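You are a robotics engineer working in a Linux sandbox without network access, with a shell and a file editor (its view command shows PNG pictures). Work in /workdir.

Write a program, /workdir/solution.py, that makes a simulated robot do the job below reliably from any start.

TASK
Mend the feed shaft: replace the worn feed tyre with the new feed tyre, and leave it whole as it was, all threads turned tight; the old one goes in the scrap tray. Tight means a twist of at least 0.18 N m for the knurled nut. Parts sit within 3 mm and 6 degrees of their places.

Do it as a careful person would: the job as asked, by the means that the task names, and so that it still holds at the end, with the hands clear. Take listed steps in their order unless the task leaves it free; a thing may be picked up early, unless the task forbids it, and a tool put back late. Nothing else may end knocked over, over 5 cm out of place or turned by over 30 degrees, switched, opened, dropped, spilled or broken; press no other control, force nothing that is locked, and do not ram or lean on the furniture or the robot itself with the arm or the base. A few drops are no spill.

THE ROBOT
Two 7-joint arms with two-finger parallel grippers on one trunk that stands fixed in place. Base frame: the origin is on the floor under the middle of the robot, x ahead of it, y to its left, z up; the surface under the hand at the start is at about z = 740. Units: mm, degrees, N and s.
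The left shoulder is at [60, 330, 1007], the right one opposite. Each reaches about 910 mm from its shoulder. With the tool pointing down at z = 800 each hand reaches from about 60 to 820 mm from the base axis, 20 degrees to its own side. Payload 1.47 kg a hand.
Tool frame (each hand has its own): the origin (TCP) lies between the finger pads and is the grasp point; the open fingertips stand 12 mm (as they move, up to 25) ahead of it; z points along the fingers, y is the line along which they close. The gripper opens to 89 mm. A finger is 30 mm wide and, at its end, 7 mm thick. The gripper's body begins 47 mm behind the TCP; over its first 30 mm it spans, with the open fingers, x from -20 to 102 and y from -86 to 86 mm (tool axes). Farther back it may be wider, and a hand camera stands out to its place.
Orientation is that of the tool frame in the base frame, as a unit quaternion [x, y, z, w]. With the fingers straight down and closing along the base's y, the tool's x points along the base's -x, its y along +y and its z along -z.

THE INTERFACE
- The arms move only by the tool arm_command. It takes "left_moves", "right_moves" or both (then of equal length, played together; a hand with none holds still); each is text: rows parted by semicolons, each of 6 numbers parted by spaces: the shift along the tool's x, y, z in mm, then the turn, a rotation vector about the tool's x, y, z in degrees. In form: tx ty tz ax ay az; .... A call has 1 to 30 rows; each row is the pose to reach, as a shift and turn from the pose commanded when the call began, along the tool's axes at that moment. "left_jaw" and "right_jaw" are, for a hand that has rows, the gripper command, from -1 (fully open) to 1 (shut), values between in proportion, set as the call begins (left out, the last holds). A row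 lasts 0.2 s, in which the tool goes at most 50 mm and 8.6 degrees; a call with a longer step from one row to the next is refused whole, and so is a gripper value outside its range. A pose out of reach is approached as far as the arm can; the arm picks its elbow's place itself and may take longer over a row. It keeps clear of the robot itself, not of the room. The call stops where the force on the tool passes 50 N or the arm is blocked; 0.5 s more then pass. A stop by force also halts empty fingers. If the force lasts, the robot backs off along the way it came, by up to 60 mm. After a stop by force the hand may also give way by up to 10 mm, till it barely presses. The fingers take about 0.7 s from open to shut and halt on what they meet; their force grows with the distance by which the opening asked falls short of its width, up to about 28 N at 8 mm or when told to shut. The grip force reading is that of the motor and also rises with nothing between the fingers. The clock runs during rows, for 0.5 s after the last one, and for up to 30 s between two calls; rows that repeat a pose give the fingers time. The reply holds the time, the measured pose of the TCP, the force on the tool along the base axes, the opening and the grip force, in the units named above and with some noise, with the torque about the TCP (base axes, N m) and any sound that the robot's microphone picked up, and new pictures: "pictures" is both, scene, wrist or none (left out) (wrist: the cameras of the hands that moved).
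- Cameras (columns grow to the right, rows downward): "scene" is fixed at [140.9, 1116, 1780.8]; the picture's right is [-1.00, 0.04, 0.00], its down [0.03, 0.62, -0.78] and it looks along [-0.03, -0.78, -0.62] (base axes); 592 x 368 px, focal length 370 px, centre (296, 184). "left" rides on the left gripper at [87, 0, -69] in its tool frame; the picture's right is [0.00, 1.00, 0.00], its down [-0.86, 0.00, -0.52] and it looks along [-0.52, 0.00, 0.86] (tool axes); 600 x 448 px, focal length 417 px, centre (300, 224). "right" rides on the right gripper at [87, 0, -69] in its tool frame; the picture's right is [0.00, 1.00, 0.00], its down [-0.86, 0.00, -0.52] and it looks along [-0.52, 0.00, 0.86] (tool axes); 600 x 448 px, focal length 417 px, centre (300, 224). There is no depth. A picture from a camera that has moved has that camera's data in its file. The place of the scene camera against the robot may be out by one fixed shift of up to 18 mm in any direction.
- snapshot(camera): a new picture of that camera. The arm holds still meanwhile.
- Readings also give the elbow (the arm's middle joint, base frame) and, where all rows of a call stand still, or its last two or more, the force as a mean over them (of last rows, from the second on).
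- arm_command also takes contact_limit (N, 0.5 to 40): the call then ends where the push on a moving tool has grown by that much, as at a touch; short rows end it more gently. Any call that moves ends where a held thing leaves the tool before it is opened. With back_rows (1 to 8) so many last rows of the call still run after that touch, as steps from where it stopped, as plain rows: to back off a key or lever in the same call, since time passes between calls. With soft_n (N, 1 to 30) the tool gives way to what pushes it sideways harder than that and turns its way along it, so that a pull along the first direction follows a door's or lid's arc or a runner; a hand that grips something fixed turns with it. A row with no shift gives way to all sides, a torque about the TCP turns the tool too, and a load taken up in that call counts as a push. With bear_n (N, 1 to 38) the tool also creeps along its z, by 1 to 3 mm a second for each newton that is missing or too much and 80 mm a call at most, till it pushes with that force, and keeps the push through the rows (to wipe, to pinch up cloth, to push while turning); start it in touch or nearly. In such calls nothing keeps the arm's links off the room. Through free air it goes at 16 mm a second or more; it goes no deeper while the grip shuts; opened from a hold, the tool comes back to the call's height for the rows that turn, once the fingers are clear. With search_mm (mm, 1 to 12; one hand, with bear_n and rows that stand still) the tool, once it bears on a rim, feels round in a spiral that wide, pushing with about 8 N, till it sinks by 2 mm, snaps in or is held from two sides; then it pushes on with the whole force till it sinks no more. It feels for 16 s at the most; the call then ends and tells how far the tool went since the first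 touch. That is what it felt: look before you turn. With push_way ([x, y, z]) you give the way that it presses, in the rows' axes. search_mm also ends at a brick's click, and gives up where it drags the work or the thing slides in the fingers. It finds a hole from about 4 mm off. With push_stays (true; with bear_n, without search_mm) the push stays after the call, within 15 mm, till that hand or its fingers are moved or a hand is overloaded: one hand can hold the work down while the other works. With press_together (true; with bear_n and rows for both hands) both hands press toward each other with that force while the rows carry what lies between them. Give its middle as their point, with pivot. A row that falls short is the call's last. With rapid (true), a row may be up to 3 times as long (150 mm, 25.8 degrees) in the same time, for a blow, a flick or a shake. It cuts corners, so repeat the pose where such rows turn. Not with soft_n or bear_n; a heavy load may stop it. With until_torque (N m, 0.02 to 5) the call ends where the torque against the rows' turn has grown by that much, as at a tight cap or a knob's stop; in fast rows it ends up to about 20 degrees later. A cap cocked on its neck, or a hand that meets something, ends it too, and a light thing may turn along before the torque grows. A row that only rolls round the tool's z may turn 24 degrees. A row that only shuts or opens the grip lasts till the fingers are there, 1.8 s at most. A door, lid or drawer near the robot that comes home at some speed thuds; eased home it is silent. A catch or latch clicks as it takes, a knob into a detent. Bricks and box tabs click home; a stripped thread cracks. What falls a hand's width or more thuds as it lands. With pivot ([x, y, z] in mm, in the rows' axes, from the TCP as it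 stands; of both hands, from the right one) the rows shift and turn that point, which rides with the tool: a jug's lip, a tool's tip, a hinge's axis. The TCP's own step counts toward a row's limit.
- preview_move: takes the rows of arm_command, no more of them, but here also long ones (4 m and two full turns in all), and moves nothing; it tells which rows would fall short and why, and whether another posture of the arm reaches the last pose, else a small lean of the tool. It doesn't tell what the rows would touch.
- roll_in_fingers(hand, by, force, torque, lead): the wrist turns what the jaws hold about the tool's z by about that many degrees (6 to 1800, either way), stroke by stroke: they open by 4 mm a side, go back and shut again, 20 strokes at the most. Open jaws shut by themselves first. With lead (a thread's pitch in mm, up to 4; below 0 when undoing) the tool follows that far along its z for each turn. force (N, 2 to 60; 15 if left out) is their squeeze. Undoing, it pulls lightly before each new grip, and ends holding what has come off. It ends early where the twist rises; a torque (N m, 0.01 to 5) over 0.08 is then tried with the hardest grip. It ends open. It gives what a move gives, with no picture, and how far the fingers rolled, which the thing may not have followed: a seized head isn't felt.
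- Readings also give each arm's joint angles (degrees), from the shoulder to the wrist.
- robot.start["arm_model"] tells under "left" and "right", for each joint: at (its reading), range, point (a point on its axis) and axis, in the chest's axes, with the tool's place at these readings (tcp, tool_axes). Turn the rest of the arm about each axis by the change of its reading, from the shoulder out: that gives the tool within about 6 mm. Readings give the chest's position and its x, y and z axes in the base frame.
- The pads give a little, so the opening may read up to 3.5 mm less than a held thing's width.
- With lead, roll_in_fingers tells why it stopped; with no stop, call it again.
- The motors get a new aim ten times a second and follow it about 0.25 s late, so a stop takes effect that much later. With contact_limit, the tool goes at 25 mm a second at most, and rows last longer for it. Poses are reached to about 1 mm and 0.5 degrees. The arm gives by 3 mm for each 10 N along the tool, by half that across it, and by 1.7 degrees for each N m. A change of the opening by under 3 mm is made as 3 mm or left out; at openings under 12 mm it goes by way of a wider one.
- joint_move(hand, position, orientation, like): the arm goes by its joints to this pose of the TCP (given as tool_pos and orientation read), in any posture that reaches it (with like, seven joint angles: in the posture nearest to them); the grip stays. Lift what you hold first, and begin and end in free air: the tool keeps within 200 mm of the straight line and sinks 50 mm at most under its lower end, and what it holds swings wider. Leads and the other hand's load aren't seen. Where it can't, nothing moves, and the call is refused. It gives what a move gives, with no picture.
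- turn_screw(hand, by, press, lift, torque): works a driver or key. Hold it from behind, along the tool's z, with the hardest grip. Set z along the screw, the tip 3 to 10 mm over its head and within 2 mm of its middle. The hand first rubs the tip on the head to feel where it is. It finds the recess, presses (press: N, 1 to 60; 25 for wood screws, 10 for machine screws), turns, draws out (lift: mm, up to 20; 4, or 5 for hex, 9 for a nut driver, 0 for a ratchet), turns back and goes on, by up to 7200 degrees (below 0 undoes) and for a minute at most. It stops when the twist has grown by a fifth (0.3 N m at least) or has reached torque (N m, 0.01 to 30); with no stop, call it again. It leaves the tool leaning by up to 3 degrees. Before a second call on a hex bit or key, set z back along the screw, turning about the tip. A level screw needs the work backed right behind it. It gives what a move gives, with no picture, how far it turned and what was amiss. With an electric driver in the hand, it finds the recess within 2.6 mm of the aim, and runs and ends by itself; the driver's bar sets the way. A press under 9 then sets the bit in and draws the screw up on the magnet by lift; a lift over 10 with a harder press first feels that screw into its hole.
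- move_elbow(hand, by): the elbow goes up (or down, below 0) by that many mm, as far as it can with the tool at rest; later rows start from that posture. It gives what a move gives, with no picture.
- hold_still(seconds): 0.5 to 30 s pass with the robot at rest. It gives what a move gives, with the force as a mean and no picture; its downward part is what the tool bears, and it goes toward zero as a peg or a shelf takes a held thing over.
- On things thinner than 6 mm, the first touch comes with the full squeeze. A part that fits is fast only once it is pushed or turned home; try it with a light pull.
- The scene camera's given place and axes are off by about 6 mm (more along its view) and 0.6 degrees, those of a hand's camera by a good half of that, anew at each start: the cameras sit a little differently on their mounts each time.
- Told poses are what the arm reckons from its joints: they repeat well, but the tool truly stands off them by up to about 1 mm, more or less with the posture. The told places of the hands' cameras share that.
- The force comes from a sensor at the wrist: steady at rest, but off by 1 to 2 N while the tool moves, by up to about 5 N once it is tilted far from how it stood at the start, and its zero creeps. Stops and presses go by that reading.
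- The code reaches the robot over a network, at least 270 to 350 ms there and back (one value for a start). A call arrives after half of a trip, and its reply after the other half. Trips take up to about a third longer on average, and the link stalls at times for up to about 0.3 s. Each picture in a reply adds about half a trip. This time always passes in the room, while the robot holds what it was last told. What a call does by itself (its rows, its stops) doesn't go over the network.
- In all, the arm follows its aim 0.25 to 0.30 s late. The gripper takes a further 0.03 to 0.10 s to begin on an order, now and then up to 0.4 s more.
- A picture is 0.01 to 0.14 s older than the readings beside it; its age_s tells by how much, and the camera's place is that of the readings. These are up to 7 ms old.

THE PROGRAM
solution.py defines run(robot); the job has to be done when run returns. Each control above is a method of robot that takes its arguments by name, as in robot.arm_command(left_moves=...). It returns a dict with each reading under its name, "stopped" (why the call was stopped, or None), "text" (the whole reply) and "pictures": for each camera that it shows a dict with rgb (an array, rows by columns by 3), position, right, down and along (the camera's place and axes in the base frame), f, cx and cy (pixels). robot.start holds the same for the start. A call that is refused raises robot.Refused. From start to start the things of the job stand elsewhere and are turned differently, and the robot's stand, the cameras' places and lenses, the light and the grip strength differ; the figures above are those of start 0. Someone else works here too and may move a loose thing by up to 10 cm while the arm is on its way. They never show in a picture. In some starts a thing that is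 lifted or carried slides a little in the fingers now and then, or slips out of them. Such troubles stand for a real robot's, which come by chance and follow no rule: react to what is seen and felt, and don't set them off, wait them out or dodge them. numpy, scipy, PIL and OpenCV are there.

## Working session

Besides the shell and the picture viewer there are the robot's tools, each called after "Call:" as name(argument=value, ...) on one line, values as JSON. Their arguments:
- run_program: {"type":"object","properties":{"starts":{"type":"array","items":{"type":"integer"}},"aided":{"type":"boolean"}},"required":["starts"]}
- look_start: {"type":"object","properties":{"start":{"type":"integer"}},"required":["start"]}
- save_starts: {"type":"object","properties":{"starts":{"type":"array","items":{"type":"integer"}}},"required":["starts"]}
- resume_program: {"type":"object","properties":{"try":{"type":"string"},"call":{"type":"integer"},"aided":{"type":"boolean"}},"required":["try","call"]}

Start 0 reads:
t: 0.0
left_tool_pos: [389.9, 250.0, 1122.2]
left_orientation: [-0.002, 1.0, 0.0, 0.001]
left_wrist_force: [0.0, -0.1, 0.0]
left_wrist_torque: [0.01, 0.01, 0.0]
left_grip_width: 88.8
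left_grasp_force: 0.0
left_joint angles: [84.9, -44.2, -43.4, 114.0, -29.2, 99.8, -134.5]
left_elbow: [80.0, 509.1, 1244.0]
right_tool_pos: [451.2, -102.5, 1046.6]
right_orientation: [-0.001, 1.0, 0.0, 0.0]
right_wrist_force: [0.0, -0.1, -0.1]
right_wrist_torque: [0.01, 0.0, 0.0]
right_grip_width: 88.8
right_grasp_force: 0.2
right_joint angles: [30.2, -5.3, 0.0, 109.7, 0.0, 75.6, -149.9]
right_elbow: [82.1, -317.1, 1304.0]
chest position: [-0.1, -0.1, 1007.0]
chest axes: [[1.0, 0.0, 0.0], [0.0, 1.0, 0.0], [0.0, 0.0, 1.0]]
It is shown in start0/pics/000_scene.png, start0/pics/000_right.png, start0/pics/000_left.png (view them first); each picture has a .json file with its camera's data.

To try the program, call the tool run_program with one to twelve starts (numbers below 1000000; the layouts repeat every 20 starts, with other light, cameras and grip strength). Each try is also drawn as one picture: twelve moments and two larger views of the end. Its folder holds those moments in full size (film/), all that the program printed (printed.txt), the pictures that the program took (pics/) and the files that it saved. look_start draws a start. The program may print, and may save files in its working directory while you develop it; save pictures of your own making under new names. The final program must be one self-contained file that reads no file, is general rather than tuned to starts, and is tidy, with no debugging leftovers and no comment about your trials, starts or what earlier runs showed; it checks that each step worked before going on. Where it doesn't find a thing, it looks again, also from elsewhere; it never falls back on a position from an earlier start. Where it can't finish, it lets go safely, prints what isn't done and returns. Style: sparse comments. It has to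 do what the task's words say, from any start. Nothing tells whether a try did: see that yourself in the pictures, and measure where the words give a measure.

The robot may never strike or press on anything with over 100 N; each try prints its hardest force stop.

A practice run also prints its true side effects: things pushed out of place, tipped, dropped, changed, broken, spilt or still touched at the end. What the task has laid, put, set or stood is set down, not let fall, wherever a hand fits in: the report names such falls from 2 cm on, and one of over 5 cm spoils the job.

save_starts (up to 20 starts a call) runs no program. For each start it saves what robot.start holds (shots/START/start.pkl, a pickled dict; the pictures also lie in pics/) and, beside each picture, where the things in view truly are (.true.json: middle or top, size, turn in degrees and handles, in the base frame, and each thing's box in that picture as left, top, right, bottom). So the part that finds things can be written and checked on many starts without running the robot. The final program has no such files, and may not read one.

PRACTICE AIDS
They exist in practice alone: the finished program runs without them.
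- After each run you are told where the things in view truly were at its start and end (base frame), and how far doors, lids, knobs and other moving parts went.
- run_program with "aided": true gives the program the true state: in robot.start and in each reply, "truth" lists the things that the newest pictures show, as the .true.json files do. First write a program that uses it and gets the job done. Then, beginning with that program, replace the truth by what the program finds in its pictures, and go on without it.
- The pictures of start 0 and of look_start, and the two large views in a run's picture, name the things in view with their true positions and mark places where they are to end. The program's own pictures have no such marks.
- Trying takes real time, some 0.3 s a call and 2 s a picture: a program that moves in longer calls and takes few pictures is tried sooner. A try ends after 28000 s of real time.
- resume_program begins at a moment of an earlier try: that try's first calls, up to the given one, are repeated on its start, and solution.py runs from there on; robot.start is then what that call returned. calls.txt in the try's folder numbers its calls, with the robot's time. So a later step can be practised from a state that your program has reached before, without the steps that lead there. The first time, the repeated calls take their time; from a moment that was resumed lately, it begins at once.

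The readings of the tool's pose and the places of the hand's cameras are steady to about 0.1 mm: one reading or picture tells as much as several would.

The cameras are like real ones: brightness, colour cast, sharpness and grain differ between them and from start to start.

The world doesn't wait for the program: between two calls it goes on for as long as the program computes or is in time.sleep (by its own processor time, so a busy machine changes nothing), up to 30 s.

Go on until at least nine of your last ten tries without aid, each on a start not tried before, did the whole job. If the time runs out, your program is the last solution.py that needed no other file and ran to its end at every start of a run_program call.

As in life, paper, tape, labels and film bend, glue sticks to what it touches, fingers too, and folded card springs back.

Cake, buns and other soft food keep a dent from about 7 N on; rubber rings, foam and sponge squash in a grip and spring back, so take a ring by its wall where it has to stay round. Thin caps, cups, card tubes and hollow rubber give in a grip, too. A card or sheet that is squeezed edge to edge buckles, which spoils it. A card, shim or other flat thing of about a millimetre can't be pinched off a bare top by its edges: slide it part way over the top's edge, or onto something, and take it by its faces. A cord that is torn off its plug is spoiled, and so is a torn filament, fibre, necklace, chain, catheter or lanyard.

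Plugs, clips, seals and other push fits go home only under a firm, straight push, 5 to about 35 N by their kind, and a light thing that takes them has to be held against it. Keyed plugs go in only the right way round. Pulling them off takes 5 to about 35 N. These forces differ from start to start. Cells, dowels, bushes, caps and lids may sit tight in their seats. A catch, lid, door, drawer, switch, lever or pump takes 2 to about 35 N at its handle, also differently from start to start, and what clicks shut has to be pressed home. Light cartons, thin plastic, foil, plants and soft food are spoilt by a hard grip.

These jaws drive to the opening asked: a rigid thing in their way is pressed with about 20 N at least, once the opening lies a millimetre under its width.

```bash
cd /workdir; ls -laR . | head -50; for f in start0/pics/*.json; do echo $f; cat $f; echo; done; nproc; free -g; python3 -c "import cv2, scipy, numpy; print(cv2.__version__, scipy.__version__, numpy.__version__)"
```

```text
.:
total 16
drwxr-xr-x  4 agent agent 4096 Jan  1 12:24 .
drwxr-xr-x 22 root  root  4096 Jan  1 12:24 ..
drwxr-xr-x  2 agent agent 4096 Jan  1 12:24 pics
drwxr-xr-x  3 agent agent 4096 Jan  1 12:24 start0

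./pics:
total 8
drwxr-xr-x 2 agent agent 4096 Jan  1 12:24 .
drwxr-xr-x 4 agent agent 4096 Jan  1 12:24 ..

./start0:
total 12
drwxr-xr-x 3 agent agent 4096 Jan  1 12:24 .
drwxr-xr-x 4 agent agent 4096 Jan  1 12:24 ..
drwxr-xr-x 2 agent agent 4096 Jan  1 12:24 pics

./start0/pics:
total 1004
drwxr-xr-x 2 agent agent   4096 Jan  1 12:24 .
drwxr-xr-x 3 agent agent   4096 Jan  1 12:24 ..
-rw-r--r-- 1 agent agent    194 Jan  1  1970 000_left.json
-rw-r--r-- 1 agent agent 316142 Jan  1  1970 000_left.png
-rw-r--r-- 1 agent agent    192 Jan  1  1970 000_right.json
-rw-r--r-- 1 agent agent 333722 Jan  1  1970 000_right.png
-rw-r--r-- 1 agent agent    195 Jan  1  1970 000_scene.json
-rw-r--r-- 1 agent agent 349420 Jan  1  1970 000_scene.png
start0/pics/000_left.json
{"position": [303.9, 248.5, 1190.2], "right": [-0.0019, 1.0, -0.0007], "down": [0.8556, 0.0021, 0.5177], "along": [0.5177, 0.0003, -0.8556], "f": 416.8, "cx": 300.0, "cy": 224.0, "age_s": 0.045}
start0/pics/000_right.json
{"position": [364.7, -103.0, 1116.4], "right": [-0.0001, 1.0, -0.0017], "down": [0.856, 0.001, 0.5169], "along": [0.5169, -0.0014, -0.856], "f": 416.8, "cx": 300.0, "cy": 224.0, "age_s": 0.03}
start0/pics/000_scene.json
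{"position": [140.9, 1116.0, 1780.8], "right": [-0.999, 0.0446, 0.0], "down": [0.0277, 0.6205, -0.7838], "along": [-0.0349, -0.783, -0.6211], "f": 369.6, "cx": 296.0, "cy": 184.0, "age_s": 0.032}
2
               total        used        free      shared  buff/cache   available
Mem:               3           0           3           0           0           3
Swap:              0           0           0
4.12.0 1.16.1 2.3.5
```

View /workdir/start0/pics/000_scene.png

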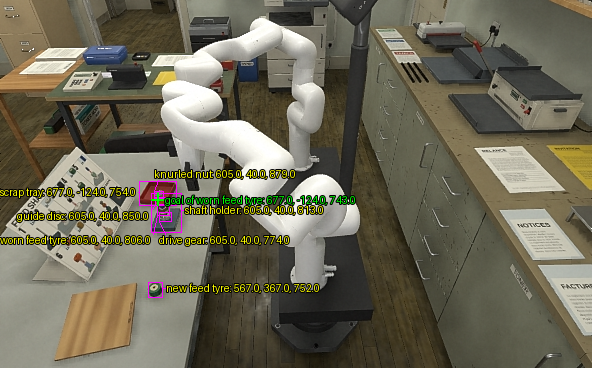

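View /workdir/start0/pics/000_right.png

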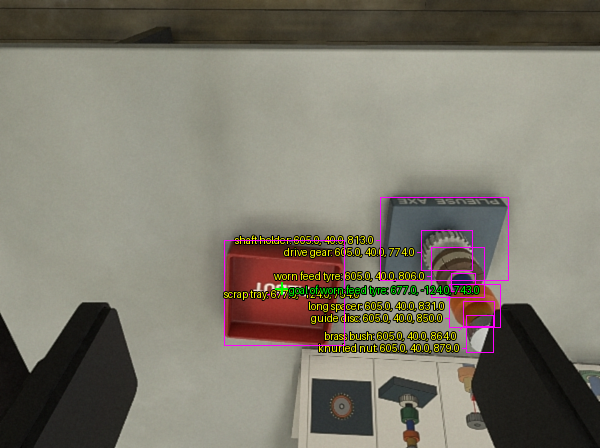

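View /workdir/start0/pics/000_left.png

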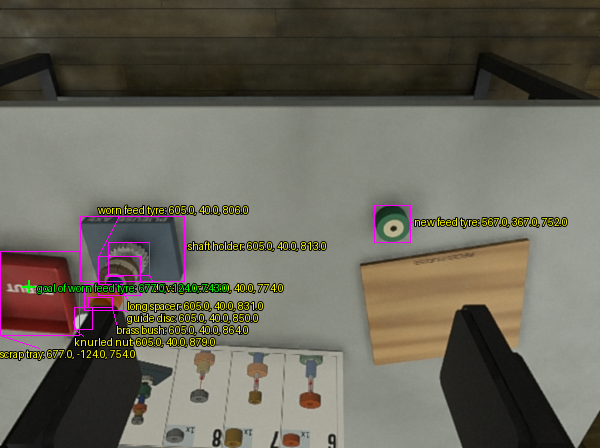

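Call:
save_starts(starts=[0,1,2,3,4,5,6,7,8,9,10,11,12,13,14,15,16,17,18,19])

```text
shots/0: start.pkl, pics/000_scene.true.json, pics/000_right.true.json, pics/000_left.true.json
shots/1: start.pkl, pics/000_scene.true.json, pics/000_right.true.json, pics/000_left.true.json
shots/2: start.pkl, pics/000_scene.true.json, pics/000_right.true.json, pics/000_left.true.json
shots/3: start.pkl, pics/000_scene.true.json, pics/000_right.true.json, pics/000_left.true.json
shots/4: start.pkl, pics/000_scene.true.json, pics/000_right.true.json, pics/000_left.true.json
shots/5: start.pkl, pics/000_scene.true.json, pics/000_right.true.json, pics/000_left.true.json
shots/6: start.pkl, pics/000_scene.true.json, pics/000_right.true.json, pics/000_left.true.json
shots/7: start.pkl, pics/000_scene.true.json, pics/000_right.true.json, pics/000_left.true.json
shots/8: start.pkl, pics/000_scene.true.json, pics/000_right.true.json, pics/000_left.true.json
shots/9: start.pkl, pics/000_scene.true.json, pics/000_right.true.json, pics/000_left.true.json
shots/10: start.pkl, pics/000_scene.true.json, pics/000_right.true.json, pics/000_left.true.json
shots/11: start.pkl, pics/000_scene.true.json, pics/000_right.true.json, pics/000_left.true.json
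shots/12: start.pkl, pics/000_scene.true.json, pics/000_right.true.json, pics/000_left.true.json
shots/13: start.pkl, pics/000_scene.true.json, pics/000_right.true.json, pics/000_left.true.json
shots/14: start.pkl, pics/000_scene.true.json, pics/000_right.true.json, pics/000_left.true.json
shots/15: start.pkl, pics/000_scene.true.json, pics/000_right.true.json, pics/000_left.true.json
shots/16: start.pkl, pics/000_scene.true.json, pics/000_right.true.json, pics/000_left.true.json
shots/17: start.pkl, pics/000_scene.true.json, pics/000_right.true.json, pics/000_left.true.json
shots/18: start.pkl, pics/000_scene.true.json, pics/000_right.true.json, pics/000_left.true.json
shots/19: start.pkl, pics/000_scene.true.json, pics/000_right.true.json, pics/000_left.true.json
```

```bash
cd /workdir; ls shots/0 shots/0/pics; cat shots/0/pics/000_right.true.json; echo; cat shots/0/pics/000_scene.true.json; python3 -c "
import pickle
d=pickle.load(open('shots/0/start.pkl','rb'))
for k,v in d.items():
    if k=='pictures':
        for c,p in v.items(): print(c,{a:(b if a!='rgb' else b.shape) for a,b in p.items()})
    else: print(k,':',v)
"
```

```text
shots/0:
pics
start.pkl

shots/0/pics:
000_left.json
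000_left.png
000_left.true.json
000_right.json
000_right.png
000_right.true.json
000_scene.json
000_scene.png
000_scene.true.json
{"time_s": 0.0, "things": [{"name": "drive gear", "centre": [605.0, 40.0, 774.0], "size": [44.0, 44.0, 12.0], "yaw": -90.0, "tilt": 0, "foot_top_z": [768.0, 780.0], "box": [421, 230, 472, 270]}, {"name": "new feed tyre", "centre": [567.0, 367.0, 752.0], "size": [39.0, 39.0, 24.0], "yaw": 36.0, "tilt": 0, "foot_top_z": [740.0, 764.0]}, {"name": "long spacer", "centre": [605.0, 40.0, 831.0], "size": [17.0, 16.0, 26.0], "yaw": -90.0, "tilt": 0, "foot_top_z": [818.0, 844.0], "box": [451, 273, 475, 291]}, {"name": "guide disc", "centre": [605.0, 40.0, 850.0], "size": [34.0, 33.0, 13.0], "yaw": -90.0, "tilt": 0, "foot_top_z": [844.0, 857.0], "box": [449, 284, 500, 327]}, {"name": "brass bush", "centre": [605.0, 40.0, 864.0], "size": [21.0, 20.0, 15.0], "yaw": -90.0, "tilt": 0, "foot_top_z": [857.0, 872.0], "box": [463, 301, 494, 326]}, {"name": "knurled nut", "centre": [605.0, 40.0, 879.0], "size": [29.0, 27.0, 15.0], "yaw": -90.0, "tilt": 0, "foot_top_z": [872.0, 887.0], "box": [466, 315, 493, 352]}, {"name": "worn feed tyre", "centre": [605.0, 40.0, 806.0], "size": [39.0, 39.0, 24.0], "yaw": -90.0, "tilt": 0, "foot_top_z": [794.0, 818.0], "box": [431, 247, 484, 297]}, {"name": "scrap tray inside", "top": [677.0, -124.0, 743.0], "size": [106.0, 106.0], "yaw": -96.0}, {"name": "shaft holder", "centre": [605.0, 40.0, 813.0], "size": [110.0, 90.0, 147.0], "yaw": -90.0, "tilt": 0, "foot_top_z": [740.0, 887.0], "box": [380, 197, 508, 280]}, {"name": "scrap tray", "centre": [677.0, -124.0, 754.0], "size": [120.0, 120.0, 28.0], "yaw": -96.0, "tilt": 0, "foot_top_z": [740.0, 768.0], "box": [224, 240, 344, 345]}]}
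{"time_s": 0.0, "things": [{"name": "drive gear", "centre": [605.0, 40.0, 774.0], "size": [44.0, 44.0, 12.0], "yaw": -90.0, "tilt": 0, "foot_top_z": [768.0, 780.0], "box": [159, 212, 171, 221]}, {"name": "new feed tyre", "centre": [567.0, 367.0, 752.0], "size": [39.0, 39.0, 24.0], "yaw": 36.0, "tilt": 0, "foot_top_z": [740.0, 764.0], "box": [148, 282, 162, 297]}, {"name": "long spacer", "centre": [605.0, 40.0, 831.0], "size": [17.0, 16.0, 26.0], "yaw": -90.0, "tilt": 0, "foot_top_z": [818.0, 844.0]}, {"name": "guide disc", "centre": [605.0, 40.0, 850.0], "size": [34.0, 33.0, 13.0], "yaw": -90.0, "tilt": 0, "foot_top_z": [844.0, 857.0], "box": [155, 197, 166, 205]}, {"name": "brass bush", "centre": [605.0, 40.0, 864.0], "size": [21.0, 20.0, 15.0], "yaw": -90.0, "tilt": 0, "foot_top_z": [857.0, 872.0]}, {"name": "knurled nut", "centre": [605.0, 40.0, 879.0], "size": [29.0, 27.0, 15.0], "yaw": -90.0, "tilt": 0, "foot_top_z": [872.0, 887.0], "box": [154, 191, 163, 198]}, {"name": "worn feed tyre", "centre": [605.0, 40.0, 806.0], "size": [39.0, 39.0, 24.0], "yaw": -90.0, "tilt": 0, "foot_top_z": [794.0, 818.0], "box": [157, 204, 169, 215]}, {"name": "scrap tray inside", "top": [677.0, -124.0, 743.0], "size": [106.0, 106.0], "yaw": -96.0}, {"name": "shaft holder", "centre": [605.0, 40.0, 813.0], "size": [110.0, 90.0, 147.0], "yaw": -90.0, "tilt": 0, "foot_top_z": [740.0, 887.0], "box": [151, 193, 181, 232]}, {"name": "scrap tray", "centre": [677.0, -124.0, 754.0], "size": [120.0, 120.0, 28.0], "yaw": -96.0, "tilt": 0, "foot_top_z": [740.0, 768.0], "box": [139, 181, 176, 205]}]}stopped : None
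text : t: 0.0
left_tool_pos: [389.9, 250.0, 1122.2]
left_orientation: [-0.002, 1.0, 0.0, 0.001]
left_wrist_force: [0.0, -0.1, 0.0]
left_wrist_torque: [0.01, 0.01, 0.0]
left_grip_width: 88.8
left_grasp_force: 0.0
left_joint angles: [84.9, -44.2, -43.4, 114.0, -29.2, 99.8, -134.5]
left_elbow: [80.0, 509.1, 1244.0]
right_tool_pos: [451.2, -102.5, 1046.6]
right_orientation: [-0.001, 1.0, 0.0, 0.0]
right_wrist_force: [0.0, -0.1, -0.1]
right_wrist_torque: [0.01, 0.0, 0.0]
right_grip_width: 88.8
right_grasp_force: 0.2
right_joint angles: [30.2, -5.3, 0.0, 109.7, 0.0, 75.6, -149.9]
right_elbow: [82.1, -317.1, 1304.0]
chest position: [-0.1, -0.1, 1007.0]
chest axes: [[1.0, 0.0, 0.0], [0.0, 1.0, 0.0], [0.0, 0.0, 1.0]]
t : 0.0
left_tool_pos : [389.9, 250.0, 1122.2]
left_orientation : [-0.002, 1.0, 0.0, 0.001]
left_wrist_force : [0.0, -0.1, 0.0]
left_wrist_torque : [0.01, 0.01, 0.0]
left_grip_width : 88.8
left_grasp_force : 0.0
left_joint angles : [84.9, -44.2, -43.4, 114.0, -29.2, 99.8, -134.5]
left_elbow : [80.0, 509.1, 1244.0]
right_tool_pos : [451.2, -102.5, 1046.6]
right_orientation : [-0.001, 1.0, 0.0, 0.0]
right_wrist_force : [0.0, -0.1, -0.1]
right_wrist_torque : [0.01, 0.0, 0.0]
right_grip_width : 88.8
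right_grasp_force : 0.2
right_joint angles : [30.2, -5.3, 0.0, 109.7, 0.0, 75.6, -149.9]
right_elbow : [82.1, -317.1, 1304.0]
chest position : [-0.1, -0.1, 1007.0]
chest axes : [[1.0, 0.0, 0.0], [0.0, 1.0, 0.0], [0.0, 0.0, 1.0]]
scene {'position': array([ 140.9, 1116. , 1780.8]), 'right': array([-0.999 ,  0.0446,  0.    ]), 'down': array([ 0.0277,  0.6205, -0.7838]), 'along': array([-0.0349, -0.783 , -0.6211]), 'f': 369.6, 'cx': 296.0, 'cy': 184.0, 'age_s': 0.032, 'rgb': (368, 592, 3)}
right {'position': array([ 364.7, -103. , 1116.4]), 'right': array([-1.0e-04,  1.0e+00, -1.7e-03]), 'down': array([0.856 , 0.001 , 0.5169]), 'along': array([ 0.5169, -0.0014, -0.856 ]), 'f': 416.8, 'cx': 300.0, 'cy': 224.0, 'age_s': 0.03, 'rgb': (448, 600, 3)}
left {'position': array([ 303.9,  248.5, 1190.2]), 'right': array([-1.9e-03,  1.0e+00, -7.0e-04]), 'down': array([0.8556, 0.0021, 0.5177]), 'along': array([ 5.177e-01,  3.000e-04, -8.556e-01]), 'f': 416.8, 'cx': 300.0, 'cy': 224.0, 'age_s': 0.045, 'rgb': (448, 600, 3)}
arm_model : {'left': {'at': [84.93, -44.16, -43.42, 114.02, -29.16, 99.78, -134.51], 'range': [[-175.0, 175.0], [-116.0, 118.0], [-175.0, 175.0], [-3.0, 181.0], [-175.0, 175.0], [-95.0, 178.0], [-175.0, 175.0]], 'point': [[60.0, 330.0, 0.0], [60.0, 330.0, 0.0], [42.0, 533.3, 210.2], [80.3, 509.3, 236.7], [336.2, 303.8, 361.8], [336.2, 303.8, 361.8], [389.7, 249.9, 264.8]], 'axis': [[0.0, 0.0, -1.0], [0.9961, 0.0884, 0.0], [0.0616, -0.694, -0.7174], [0.6799, 0.5554, -0.4789], [-0.6925, 0.701, -0.1701], [0.7112, 0.7029, 0.0013], [-0.0011, -0.0008, 1.0]], 'slides': [False, False, False, False, False, False, False], 'tcp': [389.9, 250.0, 115.0], 'tool_axes': [[-1.0, -0.0027, -0.0011], [-0.0027, 1.0, 0.0008], [0.0011, 0.0008, -1.0]]}, 'right': {'at': [30.16, -5.26, 0.0, 109.68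, -0.01, 75.58, -149.89], 'range': [[-175.0, 175.0], [-116.0, 118.0], [-175.0, 175.0], [-3.0, 181.0], [-175.0, 175.0], [-95.0, 178.0], [-175.0, 175.0]], 'point': [[60.0, -330.0, 0.0], [60.0, -330.0, 0.0], [36.8, -343.5, 291.8], [82.0, -317.2, 296.6], [385.5, -140.9, 286.3], [385.5, -140.9, 286.3], [451.2, -102.7, 189.3]], 'axis': [[0.0, 0.0, 1.0], [-0.5024, 0.8646, 0.0], [-0.0792, -0.046, 0.9958], [-0.5024, 0.8646, 0.0], [0.8374, 0.4866, -0.249], [-0.5024, 0.8646, -0.0001], [0.0, -0.0002, -1.0]], 'slides': [False, False, False, False, False, False, False], 'tcp': [451.2, -102.7, 39.5], 'tool_axes': [[-1.0, -0.0009, 0.0], [-0.0009, 1.0, -0.0002], [0.0, -0.0002, -1.0]]}}
```

```bash
cd /workdir; cat > lay.py <<'E'
import json,pickle,sys,glob
def truth(s):
    T={}
    for c in ['scene','left','right']:
        for t in json.load(open(f'shots/{s}/pics/000_{c}.true.json'))['things']:
            T.setdefault(t['name'],t)
    return T
if __name__=='__main__':
  for s in (map(int,sys.argv[1:]) if sys.argv[1:] else range(20)):
    T=truth(s); d=pickle.load(open(f'shots/{s}/start.pkl','rb'))
    print('==',s,d['left_tool_pos'],d['right_tool_pos'],d['chest position'], d['pictures']['scene']['position'])
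    for t in sorted(T.values(),key=lambda t:(t.get('centre',t.get('top'))[0],t.get('foot_top_z',[0])[0])):
        if 'centre' in t: print('   %-18s'%t['name'],t['centre'],t['size'],t['yaw'],t['foot_top_z'])
E
python3 lay.py
```

```text
== 0 [389.9, 250.0, 1122.2] [451.2, -102.5, 1046.6] [-0.1, -0.1, 1007.0] [ 140.9 1116.  1780.8]
   new feed tyre      [567.0, 367.0, 752.0] [39.0, 39.0, 24.0] 36.0 [740.0, 764.0]
   shaft holder       [605.0, 40.0, 813.0] [110.0, 90.0, 147.0] -90.0 [740.0, 887.0]
   drive gear         [605.0, 40.0, 774.0] [44.0, 44.0, 12.0] -90.0 [768.0, 780.0]
   worn feed tyre     [605.0, 40.0, 806.0] [39.0, 39.0, 24.0] -90.0 [794.0, 818.0]
   long spacer        [605.0, 40.0, 831.0] [17.0, 16.0, 26.0] -90.0 [818.0, 844.0]
   guide disc         [605.0, 40.0, 850.0] [34.0, 33.0, 13.0] -90.0 [844.0, 857.0]
   brass bush         [605.0, 40.0, 864.0] [21.0, 20.0, 15.0] -90.0 [857.0, 872.0]
   knurled nut        [605.0, 40.0, 879.0] [29.0, 27.0, 15.0] -90.0 [872.0, 887.0]
   scrap tray         [677.0, -124.0, 754.0] [120.0, 120.0, 28.0] -96.0 [740.0, 768.0]
== 1 [317.5, 44.2, 1152.2] [437.4, -248.0, 1054.2] [0.0, 0.1, 1007.0] [  92.6  530.1 2142.2]
   shaft holder       [505.0, -110.0, 813.0] [110.0, 90.0, 147.0] -90.0 [740.0, 887.0]
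   drive gear         [505.0, -110.0, 774.0] [44.0, 44.0, 12.0] -90.0 [768.0, 780.0]
   worn feed tyre     [505.0, -110.0, 806.0] [39.0, 39.0, 24.0] -90.0 [794.0, 818.0]
   long spacer        [505.0, -110.0, 831.0] [17.0, 16.0, 26.0] -90.0 [818.0, 844.0]
   guide disc         [505.0, -110.0, 850.0] [34.0, 33.0, 13.0] -90.0 [844.0, 857.0]
   brass bush         [505.0, -110.0, 864.0] [21.0, 20.0, 15.0] -90.0 [857.0, 872.0]
   knurled nut        [505.0, -110.0, 879.0] [29.0, 27.0, 15.0] -90.0 [872.0, 887.0]
   new feed tyre      [525.0, 117.0, 752.0] [39.0, 39.0, 24.0] 108.0 [740.0, 764.0]
   scrap tray         [594.0, -265.0, 754.0] [120.0, 120.0, 28.0] -95.0 [740.0, 768.0]
== 2 [374.4, 112.3, 1133.8] [367.3, -136.4, 1135.9] [-0.0, 0.2, 1006.9] [-176.  1282.4 2022. ]
   drive gear         [605.0, -10.0, 774.0] [44.0, 44.0, 12.0] -90.0 [768.0, 780.0]
   worn feed tyre     [605.0, -10.0, 806.0] [39.0, 39.0, 24.0] -90.0 [794.0, 818.0]
   long spacer        [605.0, -10.0, 831.0] [17.0, 16.0, 26.0] -90.0 [818.0, 844.0]
   guide disc         [605.0, -10.0, 850.0] [34.0, 33.0, 13.0] -90.0 [844.0, 857.0]
   brass bush         [605.0, -10.0, 864.0] [21.0, 20.0, 15.0] -90.0 [857.0, 872.0]
   knurled nut        [605.0, -10.0, 879.0] [29.0, 27.0, 15.0] -90.0 [872.0, 887.0]
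   new feed tyre      [609.0, 192.0, 752.0] [39.0, 39.0, 24.0] 118.0 [740.0, 764.0]
== 3 [350.0, 175.6, 1149.2] [370.2, -127.3, 1127.8] [0.0, 0.2, 1006.9] [ -35.4  971.1 1871.8]
   new feed tyre      [544.0, 209.0, 752.0] [39.0, 39.0, 24.0] -38.0 [740.0, 764.0]
   shaft holder       [555.0, -10.0, 813.0] [110.0, 90.0, 147.0] -90.0 [740.0, 887.0]
   drive gear         [555.0, -10.0, 774.0] [44.0, 44.0, 12.0] -90.0 [768.0, 780.0]
   worn feed tyre     [555.0, -10.0, 806.0] [39.0, 39.0, 24.0] -90.0 [794.0, 818.0]
   long spacer        [555.0, -10.0, 831.0] [17.0, 16.0, 26.0] -90.0 [818.0, 844.0]
   guide disc         [555.0, -10.0, 850.0] [34.0, 33.0, 13.0] -90.0 [844.0, 857.0]
   brass bush         [555.0, -10.0, 864.0] [21.0, 20.0, 15.0] -90.0 [857.0, 872.0]
   knurled nut        [555.0, -10.0, 879.0] [29.0, 27.0, 15.0] -90.0 [872.0, 887.0]
== 4 [445.6, 126.5, 1047.1] [359.9, -154.8, 1089.5] [0.1, 0.0, 1006.9] [ 158.2 1151.9 1286. ]
   new feed tyre      [537.0, 145.0, 752.0] [39.0, 39.0, 24.0] 96.0 [740.0, 764.0]
   shaft holder       [555.0, -60.0, 813.0] [110.0, 90.0, 147.0] -90.0 [740.0, 887.0]
   drive gear         [555.0, -60.0, 774.0] [44.0, 44.0, 12.0] -90.0 [768.0, 780.0]
   worn feed tyre     [555.0, -60.0, 806.0] [39.0, 39.0, 24.0] -90.0 [794.0, 818.0]
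   long spacer        [555.0, -60.0, 831.0] [17.0, 16.0, 26.0] -90.0 [818.0, 844.0]
   guide disc         [555.0, -60.0, 850.0] [34.0, 33.0, 13.0] -90.0 [844.0, 857.0]
   brass bush         [555.0, -60.0, 864.0] [21.0, 20.0, 15.0] -90.0 [857.0, 872.0]
   knurled nut        [555.0, -60.0, 879.0] [29.0, 27.0, 15.0] -90.0 [872.0, 887.0]
   folder parts board [643.0, 359.0, 744.0] [220.0, 200.0, 8.0] -90.0 [740.0, 748.0]
== 5 [391.1, 22.8, 1146.9] [428.8, -401.1, 1056.3] [0.0, 0.1, 1006.9] [-154.4 1395.4 2316.1]
   new feed tyre      [591.0, -26.0, 752.0] [39.0, 39.0, 24.0] 38.0 [740.0, 764.0]
   shaft holder       [605.0, -160.0, 813.0] [110.0, 90.0, 147.0] -90.0 [740.0, 887.0]
   drive gear         [605.0, -160.0, 774.0] [44.0, 44.0, 12.0] -90.0 [768.0, 780.0]
   short spacer       [605.0, -160.0, 787.0] [17.0, 16.0, 14.0] -90.0 [780.0, 794.0]
   worn feed tyre     [605.0, -160.0, 806.0] [39.0, 39.0, 24.0] -90.0 [794.0, 818.0]
   long spacer        [605.0, -160.0, 831.0] [17.0, 16.0, 26.0] -90.0 [818.0, 844.0]
   guide disc         [605.0, -160.0, 850.0] [34.0, 33.0, 13.0] -90.0 [844.0, 857.0]
   brass bush         [605.0, -160.0, 864.0] [21.0, 20.0, 15.0] -90.0 [857.0, 872.0]
   knurled nut        [605.0, -160.0, 879.0] [29.0, 27.0, 15.0] -90.0 [872.0, 887.0]
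   scrap tray         [677.0, -333.0, 754.0] [120.0, 120.0, 28.0] -82.0 [740.0, 768.0]
== 6 [318.2, 39.0, 1151.5] [393.2, -243.3, 1098.8] [-0.1, 0.0, 1006.9] [ -88.3 1218.5 1954.3]
   shaft holder       [605.0, -110.0, 813.0] [110.0, 90.0, 147.0] -90.0 [740.0, 887.0]
   drive gear         [605.0, -110.0, 774.0] [44.0, 44.0, 12.0] -90.0 [768.0, 780.0]
   worn feed tyre     [605.0, -110.0, 806.0] [39.0, 39.0, 24.0] -90.0 [794.0, 818.0]
   long spacer        [605.0, -110.0, 831.0] [17.0, 16.0, 26.0] -90.0 [818.0, 844.0]
   guide disc         [605.0, -110.0, 850.0] [34.0, 33.0, 13.0] -90.0 [844.0, 857.0]
   brass bush         [605.0, -110.0, 864.0] [21.0, 20.0, 15.0] -90.0 [857.0, 872.0]
   knurled nut        [605.0, -110.0, 879.0] [29.0, 27.0, 15.0] -90.0 [872.0, 887.0]
   new feed tyre      [635.0, -3.0, 752.0] [39.0, 39.0, 24.0] 136.0 [740.0, 764.0]
== 7 [387.9, 53.1, 1066.4] [390.2, -248.7, 1073.3] [-0.1, 0.1, 1007.2] [ -73.5 1259.2 1857.5]
   shaft holder       [505.0, -110.0, 813.0] [110.0, 90.0, 147.0] -90.0 [740.0, 887.0]
   drive gear         [505.0, -110.0, 774.0] [44.0, 44.0, 12.0] -90.0 [768.0, 780.0]
   worn feed tyre     [505.0, -110.0, 806.0] [39.0, 39.0, 24.0] -90.0 [794.0, 818.0]
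   long spacer        [505.0, -110.0, 831.0] [17.0, 16.0, 26.0] -90.0 [818.0, 844.0]
   guide disc         [505.0, -110.0, 850.0] [34.0, 33.0, 13.0] -90.0 [844.0, 857.0]
   brass bush         [505.0, -110.0, 864.0] [21.0, 20.0, 15.0] -90.0 [857.0, 872.0]
   knurled nut        [505.0, -110.0, 879.0] [29.0, 27.0, 15.0] -90.0 [872.0, 887.0]
   new feed tyre      [512.0, 81.0, 752.0] [39.0, 39.0, 24.0] 107.0 [740.0, 764.0]
   scrap tray         [596.0, -283.0, 754.0] [120.0, 120.0, 28.0] -93.0 [740.0, 768.0]
== 8 [358.2, 158.2, 1136.8] [345.0, -184.6, 1144.4] [0.0, -0.2, 1007.0] [-186.6 1726.6 2073.6]
   drive gear         [605.0, -10.0, 774.0] [44.0, 44.0, 12.0] -90.0 [768.0, 780.0]
   worn feed tyre     [605.0, -10.0, 806.0] [39.0, 39.0, 24.0] -90.0 [794.0, 818.0]
   long spacer        [605.0, -10.0, 831.0] [17.0, 16.0, 26.0] -90.0 [818.0, 844.0]
   guide disc         [605.0, -10.0, 850.0] [34.0, 33.0, 13.0] -90.0 [844.0, 857.0]
   brass bush         [605.0, -10.0, 864.0] [21.0, 20.0, 15.0] -90.0 [857.0, 872.0]
   knurled nut        [605.0, -10.0, 879.0] [29.0, 27.0, 15.0] -90.0 [872.0, 887.0]
   new feed tyre      [635.0, 157.0, 752.0] [39.0, 39.0, 24.0] -97.0 [740.0, 764.0]
== 9 [354.4, 166.6, 1108.3] [367.1, -134.2, 1151.7] [0.0, -0.1, 1007.2] [-190.6 1287.8 2042.5]
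   shaft holder       [505.0, -10.0, 813.0] [110.0, 90.0, 147.0] -90.0 [740.0, 887.0]
   drive gear         [505.0, -10.0, 774.0] [44.0, 44.0, 12.0] -90.0 [768.0, 780.0]
   worn feed tyre     [505.0, -10.0, 806.0] [39.0, 39.0, 24.0] -90.0 [794.0, 818.0]
   long spacer        [505.0, -10.0, 831.0] [17.0, 16.0, 26.0] -90.0 [818.0, 844.0]
   guide disc         [505.0, -10.0, 850.0] [34.0, 33.0, 13.0] -90.0 [844.0, 857.0]
   brass bush         [505.0, -10.0, 864.0] [21.0, 20.0, 15.0] -90.0 [857.0, 872.0]
   knurled nut        [505.0, -10.0, 879.0] [29.0, 27.0, 15.0] -90.0 [872.0, 887.0]
   new feed tyre      [543.0, 238.0, 752.0] [39.0, 39.0, 24.0] -158.0 [740.0, 764.0]
== 10 [375.6, 110.0, 1076.0] [347.2, -180.9, 1121.3] [0.0, 0.1, 1007.0] [ 135.1  785.7 1971.4]
   drive gear         [605.0, -110.0, 774.0] [44.0, 44.0, 12.0] -90.0 [768.0, 780.0]
   short spacer       [605.0, -110.0, 787.0] [17.0, 16.0, 14.0] -90.0 [780.0, 794.0]
   worn feed tyre     [605.0, -110.0, 806.0] [39.0, 39.0, 24.0] -90.0 [794.0, 818.0]
   long spacer        [605.0, -110.0, 831.0] [17.0, 16.0, 26.0] -90.0 [818.0, 844.0]
   guide disc         [605.0, -110.0, 850.0] [34.0, 33.0, 13.0] -90.0 [844.0, 857.0]
   brass bush         [605.0, -110.0, 864.0] [21.0, 20.0, 15.0] -90.0 [857.0, 872.0]
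   knurled nut        [605.0, -110.0, 879.0] [29.0, 27.0, 15.0] -90.0 [872.0, 887.0]
   new feed tyre      [651.0, 135.0, 752.0] [39.0, 39.0, 24.0] 159.0 [740.0, 764.0]
== 11 [317.5, 41.8, 1149.4] [362.1, -288.3, 1087.9] [-0.0, 0.0, 1007.0] [-1068.6 -2065.1  1310.2]
   shaft holder       [505.0, -160.0, 813.0] [110.0, 90.0, 147.0] -90.0 [740.0, 887.0]
   drive gear         [505.0, -160.0, 774.0] [44.0, 44.0, 12.0] -90.0 [768.0, 780.0]
   worn feed tyre     [505.0, -160.0, 806.0] [39.0, 39.0, 24.0] -90.0 [794.0, 818.0]
   long spacer        [505.0, -160.0, 831.0] [17.0, 16.0, 26.0] -90.0 [818.0, 844.0]
   guide disc         [505.0, -160.0, 850.0] [34.0, 33.0, 13.0] -90.0 [844.0, 857.0]
   brass bush         [505.0, -160.0, 864.0] [21.0, 20.0, 15.0] -90.0 [857.0, 872.0]
   knurled nut        [505.0, -160.0, 879.0] [29.0, 27.0, 15.0] -90.0 [872.0, 887.0]
   new feed tyre      [514.0, 26.0, 752.0] [39.0, 39.0, 24.0] 157.0 [740.0, 764.0]
   scrap tray         [603.0, -322.0, 754.0] [120.0, 120.0, 28.0] -98.0 [740.0, 768.0]
== 12 [375.7, 110.6, 1073.9] [361.9, -147.7, 1114.8] [-0.1, 0.0, 1006.9] [ -12.9 1118.6 1557.1]
   new feed tyre      [443.0, 133.0, 752.0] [39.0, 39.0, 24.0] -4.0 [740.0, 764.0]
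   shaft holder       [455.0, -10.0, 813.0] [110.0, 90.0, 147.0] -90.0 [740.0, 887.0]
   drive gear         [455.0, -10.0, 774.0] [44.0, 44.0, 12.0] -90.0 [768.0, 780.0]
   worn feed tyre     [455.0, -10.0, 806.0] [39.0, 39.0, 24.0] -90.0 [794.0, 818.0]
   long spacer        [455.0, -10.0, 831.0] [17.0, 16.0, 26.0] -90.0 [818.0, 844.0]
   guide disc         [455.0, -10.0, 850.0] [34.0, 33.0, 13.0] -90.0 [844.0, 857.0]
   brass bush         [455.0, -10.0, 864.0] [21.0, 20.0, 15.0] -90.0 [857.0, 872.0]
   knurled nut        [455.0, -10.0, 879.0] [29.0, 27.0, 15.0] -90.0 [872.0, 887.0]
   scrap tray         [546.0, -168.0, 754.0] [120.0, 120.0, 28.0] -102.0 [740.0, 768.0]
== 13 [376.1, 109.0, 1141.8] [395.1, -240.6, 1113.8] [0.1, -0.1, 1007.0] [ 203.6  956.5 1674.2]
   new feed tyre      [493.0, 73.0, 752.0] [39.0, 39.0, 24.0] -173.0 [740.0, 764.0]
   shaft holder       [505.0, -60.0, 813.0] [110.0, 90.0, 147.0] -90.0 [740.0, 887.0]
   drive gear         [505.0, -60.0, 774.0] [44.0, 44.0, 12.0] -90.0 [768.0, 780.0]
   worn feed tyre     [505.0, -60.0, 806.0] [39.0, 39.0, 24.0] -90.0 [794.0, 818.0]
   long spacer        [505.0, -60.0, 831.0] [17.0, 16.0, 26.0] -90.0 [818.0, 844.0]
   guide disc         [505.0, -60.0, 850.0] [34.0, 33.0, 13.0] -90.0 [844.0, 857.0]
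   brass bush         [505.0, -60.0, 864.0] [21.0, 20.0, 15.0] -90.0 [857.0, 872.0]
   knurled nut        [505.0, -60.0, 879.0] [29.0, 27.0, 15.0] -90.0 [872.0, 887.0]
   scrap tray         [580.0, -240.0, 754.0] [120.0, 120.0, 28.0] -97.0 [740.0, 768.0]
== 14 [374.9, 112.6, 1095.3] [344.2, -186.7, 1134.1] [0.1, 0.0, 1007.1] [-112.1 1366.5 1871.4]
   new feed tyre      [515.0, 149.0, 752.0] [39.0, 39.0, 24.0] 160.0 [740.0, 764.0]
   shaft holder       [555.0, -10.0, 813.0] [110.0, 90.0, 147.0] -90.0 [740.0, 887.0]
   drive gear         [555.0, -10.0, 774.0] [44.0, 44.0, 12.0] -90.0 [768.0, 780.0]
   worn feed tyre     [555.0, -10.0, 806.0] [39.0, 39.0, 24.0] -90.0 [794.0, 818.0]
   long spacer        [555.0, -10.0, 831.0] [17.0, 16.0, 26.0] -90.0 [818.0, 844.0]
   guide disc         [555.0, -10.0, 850.0] [34.0, 33.0, 13.0] -90.0 [844.0, 857.0]
   brass bush         [555.0, -10.0, 864.0] [21.0, 20.0, 15.0] -90.0 [857.0, 872.0]
   knurled nut        [555.0, -10.0, 879.0] [29.0, 27.0, 15.0] -90.0 [872.0, 887.0]
== 15 [451.8, 100.5, 1047.9] [417.1, -366.2, 1054.7] [0.0, 0.1, 1007.1] [-197.4 1039.2 1480.9]
   shaft holder       [605.0, -160.0, 813.0] [110.0, 90.0, 147.0] -90.0 [740.0, 887.0]
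   drive gear         [605.0, -160.0, 774.0] [44.0, 44.0, 12.0] -90.0 [768.0, 780.0]
   short spacer       [605.0, -160.0, 787.0] [17.0, 16.0, 14.0] -90.0 [780.0, 794.0]
   worn feed tyre     [605.0, -160.0, 806.0] [39.0, 39.0, 24.0] -90.0 [794.0, 818.0]
   long spacer        [605.0, -160.0, 831.0] [17.0, 16.0, 26.0] -90.0 [818.0, 844.0]
   guide disc         [605.0, -160.0, 850.0] [34.0, 33.0, 13.0] -90.0 [844.0, 857.0]
   knurled nut        [605.0, -160.0, 879.0] [29.0, 27.0, 15.0] -90.0 [872.0, 887.0]
   new feed tyre      [606.0, -42.0, 752.0] [39.0, 39.0, 24.0] 171.0 [740.0, 764.0]
   scrap tray         [695.0, -344.0, 754.0] [120.0, 120.0, 28.0] -87.0 [740.0, 768.0]
   folder parts board [724.0, 277.0, 744.0] [220.0, 200.0, 8.0] -97.0 [740.0, 748.0]
== 16 [368.0, 134.8, 1122.6] [358.3, -157.8, 1100.4] [0.0, -0.0, 1007.0] [ -57.1 1070.3 1676.8]
   drive gear         [605.0, -10.0, 774.0] [44.0, 44.0, 12.0] -90.0 [768.0, 780.0]
   worn feed tyre     [605.0, -10.0, 806.0] [39.0, 39.0, 24.0] -90.0 [794.0, 818.0]
   long spacer        [605.0, -10.0, 831.0] [17.0, 16.0, 26.0] -90.0 [818.0, 844.0]
   guide disc         [605.0, -10.0, 850.0] [34.0, 33.0, 13.0] -90.0 [844.0, 857.0]
   brass bush         [605.0, -10.0, 864.0] [21.0, 20.0, 15.0] -90.0 [857.0, 872.0]
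   knurled nut        [605.0, -10.0, 879.0] [29.0, 27.0, 15.0] -90.0 [872.0, 887.0]
   new feed tyre      [640.0, 96.0, 752.0] [39.0, 39.0, 24.0] 40.0 [740.0, 764.0]
== 17 [387.6, 54.3, 1097.6] [385.0, -255.4, 1084.7] [-0.1, -0.0, 1007.0] [-554.6 1477.6 2278.7]
   shaft holder       [555.0, -110.0, 813.0] [110.0, 90.0, 147.0] -90.0 [740.0, 887.0]
   drive gear         [555.0, -110.0, 774.0] [44.0, 44.0, 12.0] -90.0 [768.0, 780.0]
   worn feed tyre     [555.0, -110.0, 806.0] [39.0, 39.0, 24.0] -90.0 [794.0, 818.0]
   long spacer        [555.0, -110.0, 831.0] [17.0, 16.0, 26.0] -90.0 [818.0, 844.0]
   guide disc         [555.0, -110.0, 850.0] [34.0, 33.0, 13.0] -90.0 [844.0, 857.0]
   brass bush         [555.0, -110.0, 864.0] [21.0, 20.0, 15.0] -90.0 [857.0, 872.0]
   knurled nut        [555.0, -110.0, 879.0] [29.0, 27.0, 15.0] -90.0 [872.0, 887.0]
   new feed tyre      [578.0, 116.0, 752.0] [39.0, 39.0, 24.0] -148.0 [740.0, 764.0]
   scrap tray         [640.0, -264.0, 754.0] [120.0, 120.0, 28.0] -94.0 [740.0, 768.0]
== 18 [380.9, 92.4, 1067.5] [383.8, -259.1, 1067.4] [0.2, 0.1, 1006.9] [ -84.6 1253.  1950.5]
   shaft holder       [555.0, -110.0, 813.0] [110.0, 90.0, 147.0] -90.0 [740.0, 887.0]
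   drive gear         [555.0, -110.0, 774.0] [44.0, 44.0, 12.0] -90.0 [768.0, 780.0]
   worn feed tyre     [555.0, -110.0, 806.0] [39.0, 39.0, 24.0] -90.0 [794.0, 818.0]
   long spacer        [555.0, -110.0, 831.0] [17.0, 16.0, 26.0] -90.0 [818.0, 844.0]
   guide disc         [555.0, -110.0, 850.0] [34.0, 33.0, 13.0] -90.0 [844.0, 857.0]
   brass bush         [555.0, -110.0, 864.0] [21.0, 20.0, 15.0] -90.0 [857.0, 872.0]
   knurled nut        [555.0, -110.0, 879.0] [29.0, 27.0, 15.0] -90.0 [872.0, 887.0]
   new feed tyre      [566.0, 139.0, 752.0] [39.0, 39.0, 24.0] -150.0 [740.0, 764.0]
   scrap tray         [648.0, -282.0, 754.0] [120.0, 120.0, 28.0] -73.0 [740.0, 768.0]
== 19 [391.1, 27.2, 1093.3] [391.4, -245.6, 1096.1] [-0.1, -0.0, 1007.1] [-408.8 1140.4 1303.7]
   shaft holder       [555.0, -160.0, 813.0] [110.0, 90.0, 147.0] -90.0 [740.0, 887.0]
   drive gear         [555.0, -160.0, 774.0] [44.0, 44.0, 12.0] -90.0 [768.0, 780.0]
   worn feed tyre     [555.0, -160.0, 806.0] [39.0, 39.0, 24.0] -90.0 [794.0, 818.0]
   long spacer        [555.0, -160.0, 831.0] [17.0, 16.0, 26.0] -90.0 [818.0, 844.0]
   guide disc         [555.0, -160.0, 850.0] [34.0, 33.0, 13.0] -90.0 [844.0, 857.0]
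   brass bush         [555.0, -160.0, 864.0] [21.0, 20.0, 15.0] -90.0 [857.0, 872.0]
   knurled nut        [555.0, -160.0, 879.0] [29.0, 27.0, 15.0] -90.0 [872.0, 887.0]
   new feed tyre      [603.0, 145.0, 757.0] [39.0, 39.0, 24.0] -163.0 [739.0, 776.0]
   scrap tray         [638.0, -337.0, 754.0] [120.0, 120.0, 28.0] -109.0 [740.0, 768.0]
```

```bash
cd /workdir; mkdir -p v; cat > mont.py <<'E'
import pickle,numpy as np,cv2
for g in range(5):
    rows=[]
    for s in range(g*4,g*4+4):
        d=pickle.load(open(f'shots/{s}/start.pkl','rb'))['pictures']
        sc=np.zeros((448,592,3),np.uint8); sc[:368]=d['scene']['rgb']
        r=np.hstack([sc,d['right']['rgb'],d['left']['rgb']]).copy()
        cv2.putText(r,str(s),(10,420),0,1.2,(255,255,0),2)
        rows.append(r)
    cv2.imwrite(f'v/m{g}.png',np.vstack(rows)[...,::-1])
E
python3 mont.py
```

```text
(no output)
```

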